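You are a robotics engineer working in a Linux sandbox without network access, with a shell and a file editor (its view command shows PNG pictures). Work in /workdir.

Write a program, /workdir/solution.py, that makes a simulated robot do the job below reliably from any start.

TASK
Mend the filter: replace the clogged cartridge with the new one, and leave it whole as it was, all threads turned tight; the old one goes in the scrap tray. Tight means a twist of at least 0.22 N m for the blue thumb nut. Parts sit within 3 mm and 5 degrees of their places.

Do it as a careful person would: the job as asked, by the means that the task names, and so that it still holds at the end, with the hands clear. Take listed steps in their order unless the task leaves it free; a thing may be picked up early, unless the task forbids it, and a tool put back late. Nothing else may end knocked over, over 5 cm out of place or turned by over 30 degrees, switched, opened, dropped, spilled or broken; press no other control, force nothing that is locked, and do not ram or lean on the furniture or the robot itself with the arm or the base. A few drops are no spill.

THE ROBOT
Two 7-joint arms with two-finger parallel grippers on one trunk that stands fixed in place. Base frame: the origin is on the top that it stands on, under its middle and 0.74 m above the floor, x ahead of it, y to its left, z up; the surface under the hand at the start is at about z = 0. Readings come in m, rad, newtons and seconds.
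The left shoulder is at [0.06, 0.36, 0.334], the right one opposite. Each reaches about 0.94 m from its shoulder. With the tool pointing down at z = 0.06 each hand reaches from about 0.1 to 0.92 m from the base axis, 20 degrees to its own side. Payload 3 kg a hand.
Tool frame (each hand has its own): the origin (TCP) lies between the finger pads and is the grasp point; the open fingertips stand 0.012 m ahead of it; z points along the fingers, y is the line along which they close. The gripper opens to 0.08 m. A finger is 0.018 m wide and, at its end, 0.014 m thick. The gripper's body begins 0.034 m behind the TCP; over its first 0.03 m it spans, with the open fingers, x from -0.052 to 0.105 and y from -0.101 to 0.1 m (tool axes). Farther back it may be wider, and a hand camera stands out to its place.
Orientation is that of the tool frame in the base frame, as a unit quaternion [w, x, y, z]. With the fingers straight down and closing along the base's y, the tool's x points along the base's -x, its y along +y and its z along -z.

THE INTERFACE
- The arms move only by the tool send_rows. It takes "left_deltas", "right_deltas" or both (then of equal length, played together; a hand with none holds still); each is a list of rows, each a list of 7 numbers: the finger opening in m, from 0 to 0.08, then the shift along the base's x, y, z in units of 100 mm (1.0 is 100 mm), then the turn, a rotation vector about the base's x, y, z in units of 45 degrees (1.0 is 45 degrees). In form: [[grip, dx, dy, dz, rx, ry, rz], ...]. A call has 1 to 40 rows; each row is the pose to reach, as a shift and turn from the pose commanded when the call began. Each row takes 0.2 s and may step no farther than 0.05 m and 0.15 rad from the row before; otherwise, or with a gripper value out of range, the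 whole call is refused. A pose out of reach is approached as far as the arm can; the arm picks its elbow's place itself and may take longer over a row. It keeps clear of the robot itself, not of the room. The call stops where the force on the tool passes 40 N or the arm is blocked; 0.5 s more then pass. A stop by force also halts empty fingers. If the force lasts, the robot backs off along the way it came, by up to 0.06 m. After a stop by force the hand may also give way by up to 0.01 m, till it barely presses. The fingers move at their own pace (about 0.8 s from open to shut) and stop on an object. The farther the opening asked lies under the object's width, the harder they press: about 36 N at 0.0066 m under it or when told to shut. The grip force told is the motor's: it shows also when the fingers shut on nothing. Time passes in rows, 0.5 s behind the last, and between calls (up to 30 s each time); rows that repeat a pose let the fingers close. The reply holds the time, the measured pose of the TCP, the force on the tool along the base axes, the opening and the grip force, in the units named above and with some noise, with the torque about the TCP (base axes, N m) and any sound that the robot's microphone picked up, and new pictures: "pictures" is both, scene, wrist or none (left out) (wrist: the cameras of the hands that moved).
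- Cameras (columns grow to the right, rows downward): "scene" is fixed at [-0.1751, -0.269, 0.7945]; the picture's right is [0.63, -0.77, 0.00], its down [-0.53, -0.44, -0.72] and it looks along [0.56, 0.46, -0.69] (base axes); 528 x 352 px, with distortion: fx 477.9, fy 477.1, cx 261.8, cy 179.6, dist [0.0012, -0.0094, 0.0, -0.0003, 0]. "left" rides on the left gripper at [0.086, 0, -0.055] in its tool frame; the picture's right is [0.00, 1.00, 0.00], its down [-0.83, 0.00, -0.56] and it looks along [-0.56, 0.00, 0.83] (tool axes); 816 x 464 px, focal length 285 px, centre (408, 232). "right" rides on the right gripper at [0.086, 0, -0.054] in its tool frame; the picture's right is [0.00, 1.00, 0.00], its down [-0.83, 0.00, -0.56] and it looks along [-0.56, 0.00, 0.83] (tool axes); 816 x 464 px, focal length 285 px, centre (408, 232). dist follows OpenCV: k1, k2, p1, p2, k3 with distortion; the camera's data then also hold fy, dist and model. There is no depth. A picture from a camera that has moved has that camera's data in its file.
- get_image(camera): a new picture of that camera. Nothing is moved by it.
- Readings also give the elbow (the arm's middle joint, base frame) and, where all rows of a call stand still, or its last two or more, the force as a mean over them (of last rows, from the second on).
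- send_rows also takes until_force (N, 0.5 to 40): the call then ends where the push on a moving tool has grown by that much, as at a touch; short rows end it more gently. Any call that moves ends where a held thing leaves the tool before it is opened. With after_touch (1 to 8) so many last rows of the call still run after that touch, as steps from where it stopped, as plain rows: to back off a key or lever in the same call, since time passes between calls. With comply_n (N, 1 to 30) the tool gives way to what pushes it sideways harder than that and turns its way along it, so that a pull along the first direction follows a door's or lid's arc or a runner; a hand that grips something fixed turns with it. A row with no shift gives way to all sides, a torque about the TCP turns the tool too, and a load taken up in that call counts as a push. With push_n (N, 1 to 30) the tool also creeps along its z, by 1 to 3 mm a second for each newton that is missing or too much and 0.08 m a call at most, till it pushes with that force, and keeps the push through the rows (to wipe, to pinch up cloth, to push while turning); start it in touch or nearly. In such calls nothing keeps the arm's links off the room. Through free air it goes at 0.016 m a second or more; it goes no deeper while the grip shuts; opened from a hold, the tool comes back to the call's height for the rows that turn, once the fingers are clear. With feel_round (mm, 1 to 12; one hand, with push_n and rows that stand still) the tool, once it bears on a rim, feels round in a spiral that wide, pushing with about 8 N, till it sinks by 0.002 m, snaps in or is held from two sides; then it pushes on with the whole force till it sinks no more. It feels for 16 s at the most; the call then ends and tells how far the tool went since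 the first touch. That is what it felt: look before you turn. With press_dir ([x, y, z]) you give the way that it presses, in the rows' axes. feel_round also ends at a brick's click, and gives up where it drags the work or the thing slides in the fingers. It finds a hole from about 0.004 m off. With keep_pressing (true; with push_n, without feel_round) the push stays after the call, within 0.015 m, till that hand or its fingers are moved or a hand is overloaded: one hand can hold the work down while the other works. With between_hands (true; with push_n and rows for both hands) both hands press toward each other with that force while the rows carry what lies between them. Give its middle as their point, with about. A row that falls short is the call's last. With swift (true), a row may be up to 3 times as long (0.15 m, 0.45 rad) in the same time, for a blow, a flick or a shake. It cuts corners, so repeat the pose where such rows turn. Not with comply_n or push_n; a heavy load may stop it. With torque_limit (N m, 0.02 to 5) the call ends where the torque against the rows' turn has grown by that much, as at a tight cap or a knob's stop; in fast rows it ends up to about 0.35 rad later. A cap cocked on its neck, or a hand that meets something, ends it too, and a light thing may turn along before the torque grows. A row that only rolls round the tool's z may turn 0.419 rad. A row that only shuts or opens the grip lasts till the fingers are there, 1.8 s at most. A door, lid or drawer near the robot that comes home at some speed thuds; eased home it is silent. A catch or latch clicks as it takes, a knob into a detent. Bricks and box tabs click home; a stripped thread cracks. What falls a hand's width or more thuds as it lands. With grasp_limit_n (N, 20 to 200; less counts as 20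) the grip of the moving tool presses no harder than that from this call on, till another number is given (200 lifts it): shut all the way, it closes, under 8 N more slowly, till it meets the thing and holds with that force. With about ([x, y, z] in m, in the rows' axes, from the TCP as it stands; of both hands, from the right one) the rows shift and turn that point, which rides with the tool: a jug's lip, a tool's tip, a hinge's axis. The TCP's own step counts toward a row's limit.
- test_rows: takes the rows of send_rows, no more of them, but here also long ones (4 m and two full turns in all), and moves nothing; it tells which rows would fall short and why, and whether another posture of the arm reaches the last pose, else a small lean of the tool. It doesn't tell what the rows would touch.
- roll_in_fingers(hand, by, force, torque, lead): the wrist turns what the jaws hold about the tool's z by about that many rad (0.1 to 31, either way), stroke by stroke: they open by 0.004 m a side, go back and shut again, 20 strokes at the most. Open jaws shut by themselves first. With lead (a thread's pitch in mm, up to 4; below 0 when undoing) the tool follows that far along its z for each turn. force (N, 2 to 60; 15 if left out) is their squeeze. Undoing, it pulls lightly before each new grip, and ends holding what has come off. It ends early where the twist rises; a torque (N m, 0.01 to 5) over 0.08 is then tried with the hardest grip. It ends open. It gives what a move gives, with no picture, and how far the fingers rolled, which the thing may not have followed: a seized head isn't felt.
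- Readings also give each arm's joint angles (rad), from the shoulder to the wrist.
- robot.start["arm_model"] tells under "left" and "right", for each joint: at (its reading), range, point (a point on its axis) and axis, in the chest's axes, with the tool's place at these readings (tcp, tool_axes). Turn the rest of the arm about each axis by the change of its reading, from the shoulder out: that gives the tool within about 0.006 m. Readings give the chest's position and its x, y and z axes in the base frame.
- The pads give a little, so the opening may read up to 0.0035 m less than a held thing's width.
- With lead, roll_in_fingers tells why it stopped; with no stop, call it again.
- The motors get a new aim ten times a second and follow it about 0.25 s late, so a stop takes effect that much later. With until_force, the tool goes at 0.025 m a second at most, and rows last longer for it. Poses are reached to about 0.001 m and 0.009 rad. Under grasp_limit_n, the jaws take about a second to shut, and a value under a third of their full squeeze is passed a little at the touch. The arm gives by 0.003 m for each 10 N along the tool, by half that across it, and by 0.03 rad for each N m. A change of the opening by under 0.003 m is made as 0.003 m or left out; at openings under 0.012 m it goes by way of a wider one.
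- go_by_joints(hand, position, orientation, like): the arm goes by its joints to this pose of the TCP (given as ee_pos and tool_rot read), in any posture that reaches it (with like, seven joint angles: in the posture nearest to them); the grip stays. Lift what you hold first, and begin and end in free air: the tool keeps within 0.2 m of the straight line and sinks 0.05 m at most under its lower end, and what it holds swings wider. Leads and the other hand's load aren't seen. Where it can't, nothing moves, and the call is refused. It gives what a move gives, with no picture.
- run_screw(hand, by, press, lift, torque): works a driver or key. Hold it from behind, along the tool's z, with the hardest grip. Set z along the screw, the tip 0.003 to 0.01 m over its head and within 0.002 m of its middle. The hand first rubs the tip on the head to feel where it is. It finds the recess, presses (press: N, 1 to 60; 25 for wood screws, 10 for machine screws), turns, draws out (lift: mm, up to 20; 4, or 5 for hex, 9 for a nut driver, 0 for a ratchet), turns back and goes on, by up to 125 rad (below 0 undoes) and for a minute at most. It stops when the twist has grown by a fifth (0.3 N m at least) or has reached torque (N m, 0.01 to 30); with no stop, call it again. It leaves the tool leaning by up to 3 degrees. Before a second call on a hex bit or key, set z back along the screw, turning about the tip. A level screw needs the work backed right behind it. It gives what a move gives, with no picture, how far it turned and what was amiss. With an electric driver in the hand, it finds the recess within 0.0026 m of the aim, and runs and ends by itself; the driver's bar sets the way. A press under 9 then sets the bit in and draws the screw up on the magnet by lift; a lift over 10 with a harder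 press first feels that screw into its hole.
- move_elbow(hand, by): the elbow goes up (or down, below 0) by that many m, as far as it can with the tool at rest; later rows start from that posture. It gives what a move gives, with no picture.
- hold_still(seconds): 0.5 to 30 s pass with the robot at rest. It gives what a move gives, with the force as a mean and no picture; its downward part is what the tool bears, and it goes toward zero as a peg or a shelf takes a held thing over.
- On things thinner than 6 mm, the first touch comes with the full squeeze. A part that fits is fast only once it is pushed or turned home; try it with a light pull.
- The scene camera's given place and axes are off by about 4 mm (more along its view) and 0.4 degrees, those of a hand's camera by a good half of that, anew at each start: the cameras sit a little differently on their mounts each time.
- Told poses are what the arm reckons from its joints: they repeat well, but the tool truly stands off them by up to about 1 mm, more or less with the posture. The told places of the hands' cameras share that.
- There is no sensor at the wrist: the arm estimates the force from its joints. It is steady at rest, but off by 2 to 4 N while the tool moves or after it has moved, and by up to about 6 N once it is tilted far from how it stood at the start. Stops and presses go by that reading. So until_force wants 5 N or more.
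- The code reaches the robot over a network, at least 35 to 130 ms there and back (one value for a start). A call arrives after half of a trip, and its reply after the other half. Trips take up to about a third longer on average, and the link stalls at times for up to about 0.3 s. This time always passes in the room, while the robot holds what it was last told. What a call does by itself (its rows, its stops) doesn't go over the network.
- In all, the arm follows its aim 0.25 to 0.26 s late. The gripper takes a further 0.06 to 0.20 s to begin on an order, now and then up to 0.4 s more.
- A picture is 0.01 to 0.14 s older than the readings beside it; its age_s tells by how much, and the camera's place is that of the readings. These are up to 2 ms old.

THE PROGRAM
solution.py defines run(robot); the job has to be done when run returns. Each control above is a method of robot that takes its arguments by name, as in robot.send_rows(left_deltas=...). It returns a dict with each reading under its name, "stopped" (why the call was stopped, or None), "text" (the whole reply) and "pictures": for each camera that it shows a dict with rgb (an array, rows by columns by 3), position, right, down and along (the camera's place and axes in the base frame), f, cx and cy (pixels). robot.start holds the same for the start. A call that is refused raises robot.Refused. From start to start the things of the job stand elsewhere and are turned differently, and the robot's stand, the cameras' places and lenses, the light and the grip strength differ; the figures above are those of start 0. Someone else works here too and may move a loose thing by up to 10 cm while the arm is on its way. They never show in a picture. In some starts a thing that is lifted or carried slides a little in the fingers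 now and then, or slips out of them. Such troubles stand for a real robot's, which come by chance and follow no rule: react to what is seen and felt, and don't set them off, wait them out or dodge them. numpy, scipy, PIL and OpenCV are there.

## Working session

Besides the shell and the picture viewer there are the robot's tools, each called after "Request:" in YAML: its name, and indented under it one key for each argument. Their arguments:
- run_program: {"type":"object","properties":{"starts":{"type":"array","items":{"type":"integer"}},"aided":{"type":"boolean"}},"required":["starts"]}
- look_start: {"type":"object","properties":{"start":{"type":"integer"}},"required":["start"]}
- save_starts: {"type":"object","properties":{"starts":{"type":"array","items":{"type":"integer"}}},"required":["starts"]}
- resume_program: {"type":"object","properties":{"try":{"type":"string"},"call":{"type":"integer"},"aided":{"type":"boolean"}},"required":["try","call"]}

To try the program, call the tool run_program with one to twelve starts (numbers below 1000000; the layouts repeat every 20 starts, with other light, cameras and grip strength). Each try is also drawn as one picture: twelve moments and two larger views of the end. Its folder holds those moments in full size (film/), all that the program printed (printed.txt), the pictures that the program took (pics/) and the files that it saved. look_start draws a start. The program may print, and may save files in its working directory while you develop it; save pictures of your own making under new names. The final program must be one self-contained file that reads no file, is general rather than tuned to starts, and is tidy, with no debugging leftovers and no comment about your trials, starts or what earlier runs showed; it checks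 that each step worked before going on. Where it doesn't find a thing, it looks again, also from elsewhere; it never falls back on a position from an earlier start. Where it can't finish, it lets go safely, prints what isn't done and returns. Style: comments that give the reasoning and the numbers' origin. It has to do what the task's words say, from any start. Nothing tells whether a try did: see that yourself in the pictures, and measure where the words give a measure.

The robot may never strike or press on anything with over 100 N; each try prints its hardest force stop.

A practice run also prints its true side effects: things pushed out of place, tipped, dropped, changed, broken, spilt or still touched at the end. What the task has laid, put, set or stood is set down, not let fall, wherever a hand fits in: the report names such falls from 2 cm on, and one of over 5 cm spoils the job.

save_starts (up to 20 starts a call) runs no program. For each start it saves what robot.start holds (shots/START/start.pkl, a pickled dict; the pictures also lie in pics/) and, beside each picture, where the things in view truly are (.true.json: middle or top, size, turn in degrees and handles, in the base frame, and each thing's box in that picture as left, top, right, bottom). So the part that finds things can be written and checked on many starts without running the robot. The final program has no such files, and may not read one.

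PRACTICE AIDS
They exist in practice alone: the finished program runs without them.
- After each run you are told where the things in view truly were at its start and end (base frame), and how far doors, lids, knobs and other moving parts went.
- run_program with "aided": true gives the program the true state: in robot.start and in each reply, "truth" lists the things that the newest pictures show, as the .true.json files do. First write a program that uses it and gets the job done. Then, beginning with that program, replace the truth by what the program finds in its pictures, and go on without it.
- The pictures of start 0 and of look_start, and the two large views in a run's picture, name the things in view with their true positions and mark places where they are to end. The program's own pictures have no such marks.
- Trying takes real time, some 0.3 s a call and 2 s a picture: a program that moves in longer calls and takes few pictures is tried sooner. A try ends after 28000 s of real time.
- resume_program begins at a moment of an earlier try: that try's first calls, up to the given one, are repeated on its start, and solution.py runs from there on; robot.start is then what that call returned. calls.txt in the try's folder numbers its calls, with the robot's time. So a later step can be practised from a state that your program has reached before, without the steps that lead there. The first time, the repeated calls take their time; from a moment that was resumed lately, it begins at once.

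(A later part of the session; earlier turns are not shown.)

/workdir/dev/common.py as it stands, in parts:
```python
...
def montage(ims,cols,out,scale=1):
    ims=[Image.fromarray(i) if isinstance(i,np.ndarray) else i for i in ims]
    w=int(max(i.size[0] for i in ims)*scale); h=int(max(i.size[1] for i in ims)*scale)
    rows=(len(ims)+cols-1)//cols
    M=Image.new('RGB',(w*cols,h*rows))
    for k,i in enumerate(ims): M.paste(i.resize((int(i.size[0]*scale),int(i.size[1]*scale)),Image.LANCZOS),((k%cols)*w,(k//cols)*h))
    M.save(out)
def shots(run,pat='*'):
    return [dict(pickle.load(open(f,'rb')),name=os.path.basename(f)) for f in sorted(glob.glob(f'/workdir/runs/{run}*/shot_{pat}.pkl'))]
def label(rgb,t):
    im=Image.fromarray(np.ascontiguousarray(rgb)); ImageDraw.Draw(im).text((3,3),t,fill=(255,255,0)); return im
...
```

View /workdir/dev/a.png

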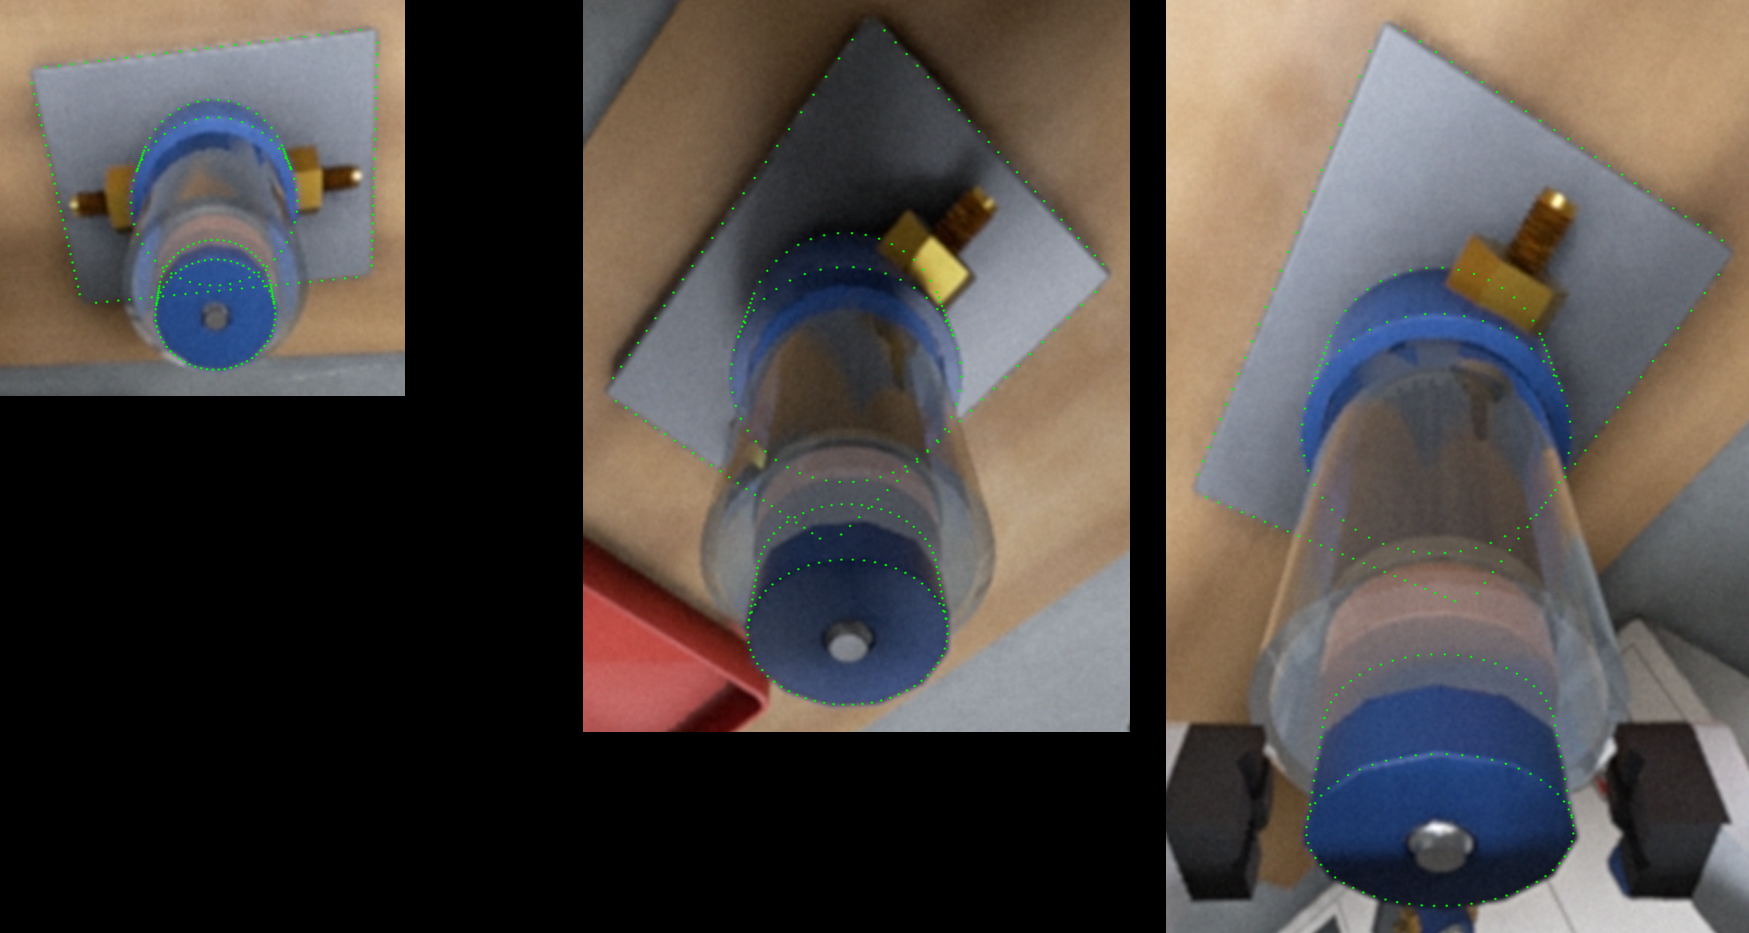

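```bash
cd /workdir; ls; ls dev; cat dev/e9.py
```

```text
dev
pics
runs
shots
solution.py
start0
a.png
b.png
common.py
core0.py
e1.py
e2.py
e3.py
e4.py
e5.py
e6.py
e7.py
e8.py
e9.py
lib0.py
lib1.py
m_left.png
m_right.png
m_scene.png
v1.py
v2.py
vt.py
wrap.py
import numpy as np
from collections import namedtuple
from scipy.spatial.transform import Rotation as Rot
UP=np.array([0,0,1.]); BOARD_Z=.009; ROD_TOP=.174
Part=namedtuple('Part','name radius height seat grip')
NUT=Part('nut',.018,.016,.156,-.002); DOME=Part('dome',.029,.097,.059,-.010); PLATE=Part('plate',.019,.012,.137,.0015)
OLD=Part('old',.0205,.078,.059,.0045); NEW=Part('new',.0205,.078,.059,.0045)
SH=np.array([.06,-.36,.334])
def frame(yaw,tilt=0.): return Rot.from_euler('yz',[tilt,yaw]).as_matrix()@np.diag([-1.,1,-1])
class Trouble(Exception): pass
class Dropped(Exception): pass
class Arm:
    def __init__(s,robot,side):
        s.robot,s.side=robot,side; s.read=dict(robot.start); s.grip=.08; s.yaw=0.; s.sync()
    def get(s,k): return np.array(s.read[f'{s.side}_{k}'],float)
    @property
    def rot(s): return Rot.from_quat(np.roll(s.get('tool_rot'),-1)).as_matrix()
    def sync(s):
        s.p,s.R=s.get('ee_pos'),s.rot
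        yaw=np.arctan2(-s.R[0,1],s.R[1,1])
        guess=np.arctan2(s.p[1]-SH[1],s.p[0]-SH[0])-s.get('joint angles')[6] if s.side=='right' else 0
        s.yaw=guess+(yaw-guess+np.pi)%(2*np.pi)-np.pi
        s.tilt=np.arctan2(s.R[2,0],-s.R[2,2])
    def send(s,shifts,turns,**kw):
        rows=[[float(s.grip),*map(float,d/.1),*map(float,r/(np.pi/4))] for d,r in zip(shifts,turns)]
        r=s.robot.send_rows(**{s.side+'_deltas':rows},pictures='none',**kw); s.read.update(r)
        s.p=s.p+shifts[-1]; s.R=Rot.from_rotvec(turns[-1]).as_matrix()@s.R
        if r['stopped'] or 'push_n' in kw: s.sync()
        return r['stopped']
    def move(s,p=None,yaw=None,tilt=None,grip=None,step=.035,rest=0,**kw):
        p=s.p if p is None else np.array(p,float); yaw=s.yaw if yaw is None else yaw; tilt=s.tilt if tilt is None else tilt
        if grip is not None: s.grip=grip
        if abs(yaw-s.yaw)>2.8:
            stop=s.move((p+s.p)/2,(yaw+s.yaw)/2,(tilt+s.tilt)/2,step=step,**kw)
            if stop: return stop
        turn=Rot.from_matrix(frame(yaw,tilt)@s.R.T).magnitude()
        n=int(min(40-rest,max(1,np.ceil(np.linalg.norm(p-s.p)/step),np.ceil(max(turn,np.hypot(yaw-s.yaw,tilt-s.tilt))/.12))))
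        ks=[min(k,n)/n for k in range(1,n+rest+1)]
        shifts=[(p-s.p)*k for k in ks]
        turns=[Rot.from_matrix(frame(s.yaw+(yaw-s.yaw)*k,s.tilt+(tilt-s.tilt)*k)@s.R.T).as_rotvec() for k in ks]
        s.yaw,s.tilt=yaw,tilt
        return s.send(shifts,turns,**kw)
    def go(s,*a,**kw):
        stop=s.move(*a,**kw)
        if stop: raise Trouble(stop)
    def rise(s,z,**kw): s.go([*s.p[:2],z],**kw)
    def roll(s,a,dz=0,pace=.41,**kw):
        n=int(np.ceil(abs(a)/pace)); ks=np.arange(1,n+1)/n; s.yaw+=a
        return s.send([UP*dz*k for k in ks],[-s.R[:,2]*a*k for k in ks],**kw)
    def jaws(s,w):
        s.grip=w; s.send([np.zeros(3)],[np.zeros(3)]); return float(s.get('gripper_width'))
    def shot(s,tag):
        DEV['tag']=tag; s.read.update(s.robot.get_image(camera=s.side))
def ring(c,r,z,n=12):
    a=np.arange(n)*2*np.pi/n; return np.c_[c[0]+r*np.cos(a),c[1]+r*np.sin(a),np.full(n,z)]
def rect(c,yaw,a,b,z):
    u=np.linspace(-1,1,9); P=np.vstack([np.c_[u*a,u*0+b*k] for k in(-1,1)]+[np.c_[u*0+a*k,u*b] for k in(-1,1)])
    return np.c_[P@np.array([[np.cos(yaw),np.sin(yaw)],[-np.sin(yaw),np.cos(yaw)]])+c[:2],np.full(len(P),z)]
def clearance(pts,p,R,w):
    q=np.abs((pts-p)@R-0); t=(pts-p)@R; best=1
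    for lo,hi in (((-.009,-w/2-.016,-.012),(.009,w/2+.016,.012)),((-.012,-w/2-.032,-.034),(.012,w/2+.032,-.012)),((-.052,-.101,-.2),(.105,.101,-.034))):
        best=min(best,np.linalg.norm(np.maximum(np.maximum(np.array(lo)-t,t-hi),0),axis=1).min())
    return best
def span(p,R):
    v=p-.207*R[:,2]-SH; a=v@R[:,2]
    return np.hypot(a,np.linalg.norm(v-a*R[:,2])-.088)
def az(p): return np.arctan2(p[1]-SH[1],p[0]-SH[0])
T=lambda n:DEV['truth'][n]
def run(robot):
    L=Arm(robot,'left'); A=Arm(robot,'right')
    for a in (L,A): a.rise(.32)
    L.go([.44,.36,.32]); L.go([.36,.68,.32])
    A.go([.30,.09,.33],0,0,rest=1); A.shot('survey')
    B=T('board'); bc=np.array(B['centre'][:2]); by=np.radians(B['yaw']+90)
    ex=np.array([np.cos(by),np.sin(by)]); ey=np.array([-ex[1],ex[0]])
    A.go([.42,bc[1]-.1,.33],rest=1); A.shot('survey')
    H=lambda:np.array(T('head')['centre'][:2])
    loose=[NEW]
    def obstacles(skip=(),head=True):
        h=H(); hy=np.radians(T('head')['yaw'])
        P=[rect(np.array(T('tray')['centre']),np.radians(T('tray')['yaw']),.065,.065,.039)]
        P+=[rect(h,hy,.075,.055,.02),rect(h,hy,.07,.012,.055),ring(h,.036,.07)]+[ring(h,.029,z) for z in(.1,.13,.156)]+[ring(h,.004,.174,4)]
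        for z in np.arange(0,.27,.03): P.append(np.array([[*(bc+ex*(.16+.7*z)+ey*v),z] for v in np.arange(-.45,.35,.02)]))
        for q in loose:
            if q not in skip:
                c=T(q.name)['centre']; P+=[ring(c,q.radius,z) for z in np.arange(BOARD_Z+q.height,BOARD_Z,-.025)]
        return np.vstack(P)
    def yaws(p): return az(p)+np.radians(np.arange(-80,100,15))
    def spot(part,extra=None):
        P=obstacles(); best=None; z=BOARD_Z+part.height+part.grip
        if extra is not None: P=np.vstack([P,extra])
        for u in np.arange(-.12+part.radius,.121-part.radius,.012):
            for v in np.arange(-.295+part.radius,.296-part.radius,.012):
                p=np.r_[bc+u*ex+v*ey,z]
                if not .25<span(p,frame(0))<.62: continue
                gap=np.hypot(*(P[:,:2]-p[:2]).T).min()-part.radius
                if gap<.015 or max(abs(np.array(T('tray')['centre'][:2])-p[:2]))<.07: continue
                for y in yaws(p):
                    m=min(gap-.01,clearance(P,p,frame(y),2*part.radius+.022))
                    sc=min(m,.03)-.03*np.hypot(*(p[:2]-H()))-.003*abs(y)
                    if best is None or sc>best[0]: best=(sc,p,y,m)
        print('spot',part.name,best); return best[1],best[2]
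    def check(part):
        t=T(part.name); c=np.array(t['centre']); loc=(c-A.get('ee_pos'))@A.rot
        print(f"   INHAND {part.name} {np.round(loc*1000,1).tolist()} tilt {t['tilt']}"); return c
    def put(part,p,yaw,floor=BOARD_Z):
        A.go([*p[:2],A.p[2]],yaw); A.shot(part.name+'_carried'); c=check(part)
        off=A.get('ee_pos')-c
        A.go(np.r_[p[:2],floor+part.height/2+.012]+off); check(part)
        A.move(A.p-UP*.02,step=.003,until_force=6)
        A.jaws(min(.08,2*part.radius+.022)); A.rise(A.p[2]+.04,rest=1); A.shot(part.name+'_left'); A.rise(.21,grip=.08)
    def take(part,yaw,tilt=0.):
        z=part.seat+part.height+part.grip
        A.go([*H(),.21],yaw,tilt,grip=.08,rest=1); A.shot(part.name+'_on')
        h=H(); A.go([*h,z+.03],grip=min(.08,2*part.radius+.024)); A.go([*h,z],step=.015,rest=1)
        A.jaws(0.); A.shot(part.name+'_grip'); check(part)
        A.rise(z+.01,step=.004); A.rise(z+ROD_TOP-part.seat+.012,step=.02); A.shot(part.name+'_lifted'); check(part)
    def pick(part):
        for k in range(4):
            t=T(part.name); p=np.r_[t['centre'][:2],t['foot_top_z'][1]+part.grip]
            if 10<t['tilt']: raise Trouble('lying')
            P=obstacles([part]); w=min(.08,2*part.radius+.022); best=None
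            for tilt in np.radians([0,15,-15,30,-30]):
                for y in yaws(p):
                    R=frame(y,tilt)
                    if not .235<span(p,R)<.69: continue
                    sc=min(.025,clearance(P,p,R,w))-.003*abs(y)-.03*abs(tilt)
                    if best is None or sc>best[0]: best=(sc,y,tilt)
            print('pick',part.name,best)
            A.go([*p[:2],.21],best[1],best[2],rest=1); A.shot(part.name+'_high')
            if np.hypot(*(np.array(T(part.name)['centre'][:2])-p[:2]))>.003: print('MOVED'); continue
            A.go(p+UP*.04,rest=1); A.shot(part.name+'_pre')
            if np.hypot(*(np.array(T(part.name)['centre'][:2])-p[:2]))>.003: print('MOVED'); A.rise(.21); continue
            A.go(p,grip=w,step=.015,rest=1); A.shot(part.name+'_at')
            if np.hypot(*(np.array(T(part.name)['centre'][:2])-p[:2]))>.003: print('MOVED'); A.rise(.21); continue
            A.jaws(0.); A.shot(part.name+'_grip'); check(part)
            A.rise(p[2]+ROD_TOP-BOARD_Z+.015); loose.remove(part); return
    def fit(part,seat,yaw=None):
        A.go([*H(),A.p[2]],yaw,rest=1); A.shot(part.name+'_held'); c=check(part)
        off=A.get('ee_pos')-c+UP*part.height/2; h=H()
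        A.go(np.r_[h,ROD_TOP+.005]+off,rest=2)
        for k in range(5):
            A.move([*A.p[:2],seat+off[2]-.004],step=.005,until_force=7); check(part)
            if A.get('ee_pos')[2]-off[2]<seat+.0012: break
            A.send([np.zeros(3)]*3,[np.zeros(3)]*3,push_n=6,feel_round=3,press_dir=[0,0,-1]); check(part)
            if A.get('ee_pos')[2]-off[2]<seat+.0012: break
        A.shot(part.name+'_seated')
        A.jaws(min(.08,2*part.radius+.016))
    try:
        pn,yn=spot(NUT)
        y0=az(H())-1.55
        A.go([*H(),.30],0,0,rest=1); A.shot('above')
        A.go([*H(),.30],y0+3.1,rest=1); A.shot('cal')
        h=H()
        A.go([*h,.205],rest=1); A.shot('cal')
        for k in range(2): A.roll(-1.55); A.shot('cal')
        A.roll(A.get('joint angles')[6]-1.8)
        if np.hypot(*(H()-h))>.003: print('MOVED'); h=H(); A.go([*h,.205])
        A.go([*h,.170],grip=.05,step=.015,rest=1); A.shot('nut_at')
        S=np.radians(300)
        for k in range(10):
            A.jaws(0.); A.roll(S,dz=.00104)
            if k>=6:
                A.rise(A.p[2]+.003,rest=1)
                if A.get('contact_force')[2]>-5: break
                A.rise(A.p[2]-.003)
            A.jaws(.046); A.roll(-S)
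        A.rise(.205,step=.008); A.shot('nut_lifted'); check(NUT)
        A.roll(yn-A.yaw)
        put(NUT,pn,yn); loose.append(NUT)
        pp,yp=spot(PLATE)
        R=frame(yp); keep=np.array([pp+R@[u,v,0] for u in np.linspace(-.045,.1,8) for v in np.linspace(-.095,.095,9)]); keep[:,2]=0
        pd,yd=spot(DOME,keep)
        take(DOME,0); put(DOME,pd,yd); loose.append(DOME)
        pp,yp=spot(PLATE)
        take(PLATE,0); put(PLATE,pp,yp); loose.append(PLATE)
        tr=np.array(T('tray')['centre']); tilt=next(t for t in np.radians([0,15,30,40]) if span(np.r_[tr[:2],.0955],frame(az(tr),-t))<.69 or t>.6)
        print('tilt',tilt,span(np.r_[tr[:2],.0955],frame(az(tr),-tilt)))
        take(OLD,az(H()) if tilt else 0,-tilt); put(OLD,np.array(T('tray')['centre']),az(tr) if tilt else az(tr)-1,.013)
        A.go([*H(),.21],0,0,rest=1); A.shot('bare')
        for part in (NEW,PLATE,DOME):
            pick(part); fit(part,part.seat,0 if abs(A.tilt)<.05 else None); A.rise(.21,rest=1); A.shot(part.name+'_done')
        pick(NUT); fit(NUT,.163,az(H())+3.0)
        A.go([*H(),.177],grip=.046); A.roll(A.get('joint angles')[6]+3.35); A.shot('nut_on')
        for k in range(10):
            A.jaws(0.)
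            st=A.roll(-S,dz=-.00104,torque_limit=.3,pace=.41 if k<5 else .2)
            print(f"   RUN {k} lag {Rot.from_matrix(A.rot@A.R.T).as_rotvec()[2]/.03:.2f} tz {A.get('torque')[2]} nut {T('nut')['yaw']} {T('nut')['centre']}")
            if st: break
            A.jaws(.046); A.roll(S)
        A.jaws(.046); A.roll(A.get('joint angles')[6]+1.); A.jaws(0.); last=0
        for k in range(24):
            A.roll(-np.radians(4))
            lag=Rot.from_matrix(A.rot@A.R.T).as_rotvec()[2]/.03; tz=A.get('torque')[2]
            print(f"   TW {k} lag {lag:.2f} tz {tz:.2f} w {A.get('gripper_width')} nut {T('nut')['yaw']} head {T('head')['yaw']}")
            tw=(lag+tz)/2
            if min(tw,last)>.45 or tw>.65: break
            last=tw
        A.jaws(.046)
        print('   NUT',T('nut'))
        A.rise(.205,rest=1); A.shot('nut_done')
    except Trouble as e:
        print('TROUBLE',e)
        A.read.update(robot.hold_still(seconds=2)); A.shot('trouble'); A.move([*A.p[:2],max(A.p[2],.25)]); A.shot('trouble')
        for v in (-.2,0,.2): A.move([.36,bc[1]+v,.33],0,0,rest=1); A.shot('trouble')
    A.move([.30,bc[1],.33],0,0,grip=.08,rest=1); A.shot('final')
```

```bash
cd /workdir; cat dev/wrap.py; cat dev/common.py; cat dev/core0.py; cat dev/vt.py; cat dev/v2.py; nproc; free -g
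```

```text
# ---- development wrapper (never part of the final file) ----
import pickle as _pk, time as _tm, traceback as _tb
_run = run
_T0 = _tm.time()
DEV = {'truth': {}, 'tag': '', 'n': 0, 'state': {}}
_SHORT = {'blue thumb nut': 'nut', 'filter dome': 'dome', 'pressure plate': 'plate', 'clogged cartridge': 'old', 'new cartridge': 'new', 'filter head': 'head', 'scrap tray': 'tray', 'filter board': 'board'}
class _Spy:
    def __init__(s, robot):
        s.r = robot; s.start = robot.start; s.Refused = robot.Refused; s.calls = 0; s.told = {}
        s.eat(robot.start)
    def eat(s, r):
        DEV['state'].update({k: v for k, v in r.items() if k not in ('pictures', 'arm_model', 'truth')})
        out = []
        for t in r.get('truth', []) or []:
            n = _SHORT.get(t['name'])
            if n and 'centre' in t:
                DEV['truth'][n] = t
                o = s.told.get(n)
                if o is not None and (np.abs(np.array(o['centre']) - t['centre']).max() > .0015 or abs(o['tilt'] - t['tilt']) > 1.5 or (n in ('head', 'tray') and abs(o['yaw'] - t['yaw']) > 1.5)):
                    out.append(f"{n}={t['centre']} tilt {t['tilt']} yaw {t['yaw']}"); s.told[n] = t
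                elif o is None: s.told[n] = t
        return out
    def __getattr__(s, name):
        f = getattr(s.r, name)
        def call(**kw):
            import sys as _s
            fr = _s._getframe(1); who = []
            while fr and len(who) < 4 and fr.f_code.co_name != 'run':
                who.append(fr.f_code.co_name); fr = fr.f_back
            try: r = f(**kw)
            except s.Refused as e:
                print('   REFUSED', name, e); raise
            s.calls += 1
            ch = s.eat(r); S = DEV['state']
            if name == 'get_image':
                DEV['n'] += 1; cam = kw['camera']
                _pk.dump({'pic': r['pictures'][cam], 'r': dict(S), 'truth': dict(DEV['truth']), 'cam': cam, 'call': s.calls}, open(f"shot_{DEV['n']:03d}_{DEV['tag'] or '-'.join(who[1:3])}.pkl", 'wb'))
                print(f"  #{s.calls} shot {DEV['n']} {DEV['tag']}", *(['||'] + ch if ch else [])); DEV['tag'] = ''
                return r
            h = 'left' if 'left_deltas' in kw or kw.get('hand') == 'left' else 'right'
            ex = [l.split('; the commanded')[0] for l in r['text'].split('\n') if not l.startswith(('left_', 'right_', 'chest', 't:', 'stops so far', 'left joints', 'right joints'))]
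            q = S[h + '_joint angles']
            print(f"  #{s.calls} t={S['t']:.0f}/{_tm.time() - _T0:.0f} {h[0]} {'<'.join(who[1:])} p={np.round(np.array(S[h + '_ee_pos']) * 1000, 1).tolist()} F={list(S[h + '_contact_force'])} w={S[h + '_gripper_width']} q4={q[3]:.2f} q7={q[6]:.2f} el={np.round(S[h + '_elbow'], 2).tolist()}".replace('np.float64', ''), *ex, *(['||'] + ch if ch else []))
            return r
        return call
def run(robot):
    try: _run(_Spy(robot))
    except Exception: print('CRASH', _tb.format_exc())
import json,pickle,numpy as np
def truth(s):
    T={}
    for c in ['scene','left','right']:
        j=json.load(open(f'/workdir/shots/{s}/pics/000_{c}.true.json'))
        for t in j['things']:
            if 'centre' in t: T[t['name']]=t
    return T
def start(s): return pickle.load(open(f'/workdir/shots/{s}/start.pkl','rb'))
import glob,os
from PIL import Image, ImageDraw
def montage(ims,cols,out,scale=1):
    ims=[Image.fromarray(i) if isinstance(i,np.ndarray) else i for i in ims]
    w=int(max(i.size[0] for i in ims)*scale); h=int(max(i.size[1] for i in ims)*scale)
    rows=(len(ims)+cols-1)//cols
    M=Image.new('RGB',(w*cols,h*rows))
    for k,i in enumerate(ims): M.paste(i.resize((int(i.size[0]*scale),int(i.size[1]*scale)),Image.LANCZOS),((k%cols)*w,(k//cols)*h))
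    M.save(out)
def shots(run,pat='*'):
    return [dict(pickle.load(open(f,'rb')),name=os.path.basename(f)) for f in sorted(glob.glob(f'/workdir/runs/{run}*/shot_{pat}.pkl'))]
def label(rgb,t):
    im=Image.fromarray(np.ascontiguousarray(rgb)); ImageDraw.Draw(im).text((3,3),t,fill=(255,255,0)); return im
def ray(pic,u,v):
    return np.array(pic['along'])+np.array(pic['right'])*(u-pic['cx'])/pic['f']+np.array(pic['down'])*(v-pic['cy'])/pic['f']
def onz(pic,u,v,z):
    d=ray(pic,u,v); p=np.array(pic['position']); return p+d*(z-p[2])/d[2]
def proj(pic,P):
    d=np.asarray(P,float)-np.array(pic['position']); w=d@np.array(pic['along'])
    return np.stack([pic['cx']+pic['f']*(d@np.array(pic['right']))/w,pic['cy']+pic['f']*(d@np.array(pic['down']))/w],-1)
import cv2
def ortho(pic,z,x0,x1,y0,y1,res):
    xs=np.arange(x1,x0,-res); ys=np.arange(y1,y0,-res)
    X,Y=np.meshgrid(xs,ys,indexing='ij'); P=np.stack([X,Y,np.full_like(X,z)],-1)
    uv=proj(pic,P).astype(np.float32); w=(P-pic['position'])@pic['along']; uv[w<=0]=-10
    return cv2.remap(pic['rgb'],uv[...,0]-.5,uv[...,1]-.5,cv2.INTER_LINEAR)
import numpy as np, cv2
from collections import namedtuple
from scipy.spatial.transform import Rotation as Rot
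from scipy.ndimage import map_coordinates
UP=np.array([0,0,1.])
def unit(v): return v/np.maximum(np.linalg.norm(v,axis=-1,keepdims=True),1e-9)
class View:
    def __init__(s,pic,tcp,rot,opening,mount=np.zeros(6)):
        s.pic=pic; s.tcp,s.rot,s.opening=tcp,rot,opening
        s.rgb=pic['rgb'].astype(np.float32)
        log=np.log(s.rgb+20)
        tone=np.dstack([log.mean(2)*.6,log[...,0]-log[...,1],log[...,1]-log[...,2]])
        tone=cv2.GaussianBlur(tone,(0,0),.9)
        s.grad=np.dstack([cv2.Scharr(tone,-1,1,0),cv2.Scharr(tone,-1,0,1)])/32
        s.noise=float(np.median(np.linalg.norm(s.grad,axis=2)))
        s.remount(mount)
    def remount(s,mount):
        axes=np.column_stack([s.pic[k] for k in('right','down','along')])
        s.eye=np.array(s.pic['position'])+axes@mount[:3]
        s.axes=axes@Rot.from_rotvec(mount[3:]).as_matrix()
        s.free=np.ones(s.rgb.shape[:2],np.uint8)
        for side in(-1,1):
            w=s.opening/2
            P=[(x,side*(w+y),z) for x in(-.011,.011) for y,z in((.0005,.013),(.016,.013),(.0005,-.012),(.04,-.04),(.012,-.04))]
            cv2.fillConvexPoly(s.free,cv2.convexHull(s.pixel(s.tcp+np.array(P)@s.rot.T).astype(np.int32)),0)
        s.free[:2]=s.free[-8:]=s.free[:,:2]=s.free[:,-2:]=0
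    def pixel(s,P):
        c=(P-s.eye)@s.axes
        return c[...,:2]/np.maximum(c[...,2:],1e-3)*s.pic['f']+[s.pic['cx']-.5,s.pic['cy']-.5]
    def ground(s,uv,z):
        d=np.concatenate([(uv-[s.pic['cx']-.5,s.pic['cy']-.5])/s.pic['f'],np.ones(uv.shape[:-1]+(1,))],-1)@s.axes.T
        return s.eye+d*(z-s.eye[2])/d[...,2:]
    def index(s,uv):
        return np.clip(uv[...,1]+.5,0,s.free.shape[0]-1).astype(int),np.clip(uv[...,0]+.5,0,s.free.shape[1]-1).astype(int)
    def trace(s,P,T):
        uv=s.pixel(P); t=unit(s.pixel(P+T*1e-3)-uv)
        return uv,t[...,::-1]*[1,-1]
    def edges(s,uv,n,reach):
        off=np.arange(-reach-.5,reach+.51,.5); t=n[:,::-1]*[1,-1]
        g=0
        for k in(-1.5,0,1.5):
            at=(uv[:,None]+off[:,None]*n[:,None]+k*t[:,None]).astype(np.float32)
            g=g+np.dstack([cv2.remap(np.ascontiguousarray(s.grad[...,i:i+3]),at[...,0],at[...,1],cv2.INTER_LINEAR) for i in(0,3)])/3
        across=np.linalg.norm(g[...,:3]*n[:,None,:1]+g[...,3:]*n[:,None,1:],axis=2)
        along=np.linalg.norm(g[...,:3]*t[:,None,:1]+g[...,3:]*t[:,None,1:],axis=2)
        mid=across[:,1:-1]; peak=(mid>=across[:,:-2])&(mid>across[:,2:])
        clear=np.maximum(mid**2-4*along[:,1:-1]**2,0)/(mid**2+(2*s.noise)**2)*peak
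        j=np.argmax(clear*np.sqrt(mid)*np.exp(-(off[1:-1]/reach)**2),1); i=np.arange(len(uv))
        a,b,c=across[i,j],across[i,j+1],across[i,j+2]
        return off[j+1]+.25*(c-a)/np.maximum(2*b-a-c,1e-9)*peak[i,j],clear[i,j]
def lathe(profile,bore,base,axis,eye,count):
    """profile: (radius,height) from the foot up."""
    base,axis=base[...,None,:],axis[...,None,:]
    to=eye-base; high=(to*axis).sum(-1,keepdims=True); side=to-high*axis
    far=np.linalg.norm(side,axis=-1,keepdims=True); e1=unit(side); e2=np.cross(axis,e1)
    P,T,W=[],[],[]
    def circle(r,h,n):
        a=((np.arange(n)+.5)*2*np.pi/n)[:,None]; out=np.cos(a)*e1+np.sin(a)*e2
        P.append(base+h*axis+r*out); T.append(np.cross(axis,out)); return far*np.cos(a)-r,high-h
    ends=[(0,profile[0][1]),*profile,(0,profile[-1][1])]
    for before,(r,h),after in zip(ends,ends[1:],ends[2:]):
        out,up=circle(r,h,count)
        faces=[(b[1]-a[1])*out-(b[0]-a[0])*up>0 for a,b in((before,(r,h)),((r,h),after))]
        W.append(faces[0]|faces[1])
        if after[0]==r:
            n=max(1,int(count*(after[1]-h)/r/6)); hs=(h+(after[1]-h)*(np.arange(n)+.5)/n)[:,None]
            c=np.minimum(r/far,1)
            for sgn in(-1,1):
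                P.append(base+hs*axis+r*(c*e1+sgn*np.sqrt(1-c*c)*e2)); T.append(axis+0*P[-1]); W.append((far>r)&(hs>-1))
    for r,h,sgn in bore:
        out,up=circle(r,h,count//3); W.append((sgn*up>0)&(out<9))
    return np.concatenate(P,-2),np.concatenate(T,-2),np.concatenate(W,-2)[...,0]
def rectangle(centre,yaw,a,b,count=24):
    c,s=np.cos(yaw),np.sin(yaw); ex,ey=np.array([c,s,0]),np.array([-s,c,0]); k=np.linspace(-.9,.9,count)[:,None]
    P=[centre+k*a*ex+g*b*ey for g in(-1,1)]+[centre+g*a*ex+k*b*ey for g in(-1,1)]
    return np.vstack(P),np.repeat([ex,ex,ey,ey],count,0),np.ones(4*count,bool)
def refine(views,model,x,spread,reaches=(5,3,2,1.5)):
    x0=x=np.array(x,float); spread=np.array(spread,float)
    for reach in reaches:
        rows=[];total=0
        for v in views:
            P,T,W=model(x,v); uv,n=v.trace(P,T); W=W&(v.free[v.index(uv)]>0)
            if not W.any(): continue
            d,w=v.edges(uv[W],n[W],reach)
            J=np.stack([((v.pixel(model(x+e*1e-2,v)[0])-uv)*n).sum(1)[W]*100 for e in np.diag(spread)],1)
            rows.append(np.c_[J,d,w])
        if not rows: return x,0.
        rows=np.vstack(rows); J,d,w=rows[:,:-2],rows[:,-2],rows[:,-1]; step=np.zeros(len(x))
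        for k in range(6):
            r=d-J@step; q=w/(1+(r/(reach/3 if k else reach))**2)**2
            step=np.linalg.solve((J.T*q)@J+np.eye(len(x)),(J.T*q)@d+(x0-x)/spread)
        x=x+step*spread
    return x,float(np.mean(w*np.exp(-(d-J@step)**2/2)))
import sys; sys.path.insert(0,'dev')
from common import *
from core0 import *
def mkview(s,mount=np.zeros(6)):
    r=s['r']; return View(s['pic'],np.array(r['right_ee_pos']),Rot.from_quat(np.roll(r['right_tool_rot'],-1)).as_matrix(),r['right_gripper_width'],mount)
def draw(v,models,box=None,k=3):
    im=cv2.resize(v.pic['rgb'],None,fx=k,fy=k,interpolation=cv2.INTER_CUBIC); allp=[]
    for P,T,W in models:
        uv=v.pixel(P)[W]; allp.append(uv)
        for p in uv:
            ok=v.free[v.index(p)]
            cv2.circle(im,tuple(int(q) for q in ((p+.5)*k-.5)*16),14,(0,255,0) if ok else (255,0,255),-1,cv2.LINE_AA,4)
    if box is None:
        a=np.vstack(allp); lo=np.maximum(a.min(0)-12,0).astype(int); hi=(a.max(0)+12).astype(int); box=(*lo,*hi)
    return im[box[1]*k:box[3]*k,box[0]*k:box[2]*k]
from vt import *
import time
for run in ('011_start6','011_start13','010_start0','011_start9'):
    S=shots(run,'00[1-8]*'); V=[mkview(s) for s in S]; t=S[2]['truth']['head']; h=t['centre']; t0=time.time()
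    def model(x,v):
        if not hasattr(v,'a0'): v.a0=np.column_stack([v.pic[k] for k in('right','down','along')])
        v.eye=np.array(v.pic['position'])+v.a0@x[:3]; v.axes=v.a0@Rot.from_rotvec(x[3:6]).as_matrix()
        c=np.array([x[6],x[7],0])
        m=[lathe([(x[9],.156),(x[9],.172)],[],c,UP,v.eye,60),rectangle(c+UP*x[10],x[8],x[11],x[12]),lathe([(x[13],x[10]),(x[13],x[14])],[],c,UP,v.eye,48)]
        return [np.concatenate(k) for k in zip(*m)]
    x=[0]*6+[h[0],h[1],np.radians(t['yaw']),.0176,.015,.075,.055,.035,.066]
    sp=[.003]*3+[.006]*3+[.001,.001,.02,.0005,.003,.001,.001,.002,.004]
    x,q=refine(V,model,x,sp,(12,9,7,5,4,3,2,1.5,1.5))
    print(run,'noise',round(V[0].noise,4),np.round(x[:3]*1000,2),np.round(np.degrees(x[3:6]),2),np.round((x[6:8]-h[:2])*1000,2),np.round(x[9:]*1000,2),round(q,2),time.time()-t0)
    if run=='011_start6':
        montage([draw(V[i],[model(x,V[i])]) for i in (2,4,7)],3,'dev/a.png',.8)
2
               total        used        free      shared  buff/cache   available
Mem:               3           0           3           0           0           3
Swap:              0           0           0
```

```bash
cd /workdir; ls runs; ls runs/011_start6* | head -80; python -c "
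import sys; sys.path.insert(0,'dev')
from common import *
S=shots('011_start6')
print([ (i,s['name']) for i,s in enumerate(S)])
montage([label(s['pic']['rgb'],s['name']) for s in S[:8]],2,'dev/a.png',.9)
"
```

```text
002_start0
003_start0
004_start8
005_start2
006_start2
007_start1
008_start1
009_start1
010_start0
010_start7
011_start10
011_start11
011_start13
011_start3
011_start4
011_start5
011_start6
011_start9
calls.txt
film
film.png
pics
printed.txt
shot_001_survey.pkl
shot_002_survey.pkl
shot_003_above.pkl
shot_004_cal.pkl
shot_005_cal.pkl
shot_006_cal.pkl
shot_007_cal.pkl
shot_008_nut_at.pkl
shot_009_nut_lifted.pkl
shot_010_nut_carried.pkl
shot_011_nut_left.pkl
shot_012_dome_on.pkl
shot_013_dome_grip.pkl
shot_014_dome_lifted.pkl
shot_015_dome_carried.pkl
shot_016_dome_left.pkl
shot_017_plate_on.pkl
shot_018_plate_grip.pkl
shot_019_plate_lifted.pkl
shot_020_plate_carried.pkl
shot_021_plate_left.pkl
shot_022_old_on.pkl
shot_023_old_grip.pkl
shot_024_old_lifted.pkl
shot_025_old_carried.pkl
shot_026_old_left.pkl
shot_027_bare.pkl
shot_028_new_high.pkl
shot_029_new_pre.pkl
shot_030_new_at.pkl
shot_031_new_grip.pkl
shot_032_new_held.pkl
shot_033_new_seated.pkl
shot_034_new_done.pkl
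shot_035_plate_high.pkl
shot_036_plate_pre.pkl
shot_037_plate_at.pkl
shot_038_plate_grip.pkl
shot_039_plate_held.pkl
shot_040_plate_seated.pkl
shot_041_plate_done.pkl
shot_042_dome_high.pkl
shot_043_dome_pre.pkl
shot_044_dome_at.pkl
shot_045_dome_grip.pkl
shot_046_dome_held.pkl
shot_047_dome_seated.pkl
shot_048_dome_done.pkl
shot_049_nut_high.pkl
shot_050_nut_pre.pkl
shot_051_nut_at.pkl
shot_052_nut_grip.pkl
shot_053_nut_held.pkl
shot_054_nut_seated.pkl
shot_055_nut_on.pkl
shot_056_nut_done.pkl
shot_057_final.pkl
solution.py
[(0, 'shot_001_survey.pkl'), (1, 'shot_002_survey.pkl'), (2, 'shot_003_above.pkl'), (3, 'shot_004_cal.pkl'), (4, 'shot_005_cal.pkl'), (5, 'shot_006_cal.pkl'), (6, 'shot_007_cal.pkl'), (7, 'shot_008_nut_at.pkl'), (8, 'shot_009_nut_lifted.pkl'), (9, 'shot_010_nut_carried.pkl'), (10, 'shot_011_nut_left.pkl'), (11, 'shot_012_dome_on.pkl'), (12, 'shot_013_dome_grip.pkl'), (13, 'shot_014_dome_lifted.pkl'), (14, 'shot_015_dome_carried.pkl'), (15, 'shot_016_dome_left.pkl'), (16, 'shot_017_plate_on.pkl'), (17, 'shot_018_plate_grip.pkl'), (18, 'shot_019_plate_lifted.pkl'), (19, 'shot_020_plate_carried.pkl'), (20, 'shot_021_plate_left.pkl'), (21, 'shot_022_old_on.pkl'), (22, 'shot_023_old_grip.pkl'), (23, 'shot_024_old_lifted.pkl'), (24, 'shot_025_old_carried.pkl'), (25, 'shot_026_old_left.pkl'), (26, 'shot_027_bare.pkl'), (27, 'shot_028_new_high.pkl'), (28, 'shot_029_new_pre.pkl'), (29, 'shot_030_new_at.pkl'), (30, 'shot_031_new_grip.pkl'), (31, 'shot_032_new_held.pkl'), (32, 'shot_033_new_seated.pkl'), (33, 'shot_034_new_done.pkl'), (34, 'shot_035_plate_high.pkl'), (35, 'shot_036_plate_pre.pkl'), (36, 'shot_037_plate_at.pkl'), (37, 'shot_038_plate_grip.pkl'), (38, 'shot_039_plate_held.pkl'), (39, 'shot_040_plate_seated.pkl'), (40, 'shot_041_plate_done.pkl'),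 (41, 'shot_042_dome_high.pkl'), (42, 'shot_043_dome_pre.pkl'), (43, 'shot_044_dome_at.pkl'), (44, 'shot_045_dome_grip.pkl'), (45, 'shot_046_dome_held.pkl'), (46, 'shot_047_dome_seated.pkl'), (47, 'shot_048_dome_done.pkl'), (48, 'shot_049_nut_high.pkl'), (49, 'shot_050_nut_pre.pkl'), (50, 'shot_051_nut_at.pkl'), (51, 'shot_052_nut_grip.pkl'), (52, 'shot_053_nut_held.pkl'), (53, 'shot_054_nut_seated.pkl'), (54, 'shot_055_nut_on.pkl'), (55, 'shot_056_nut_done.pkl'), (56, 'shot_057_final.pkl')]
```

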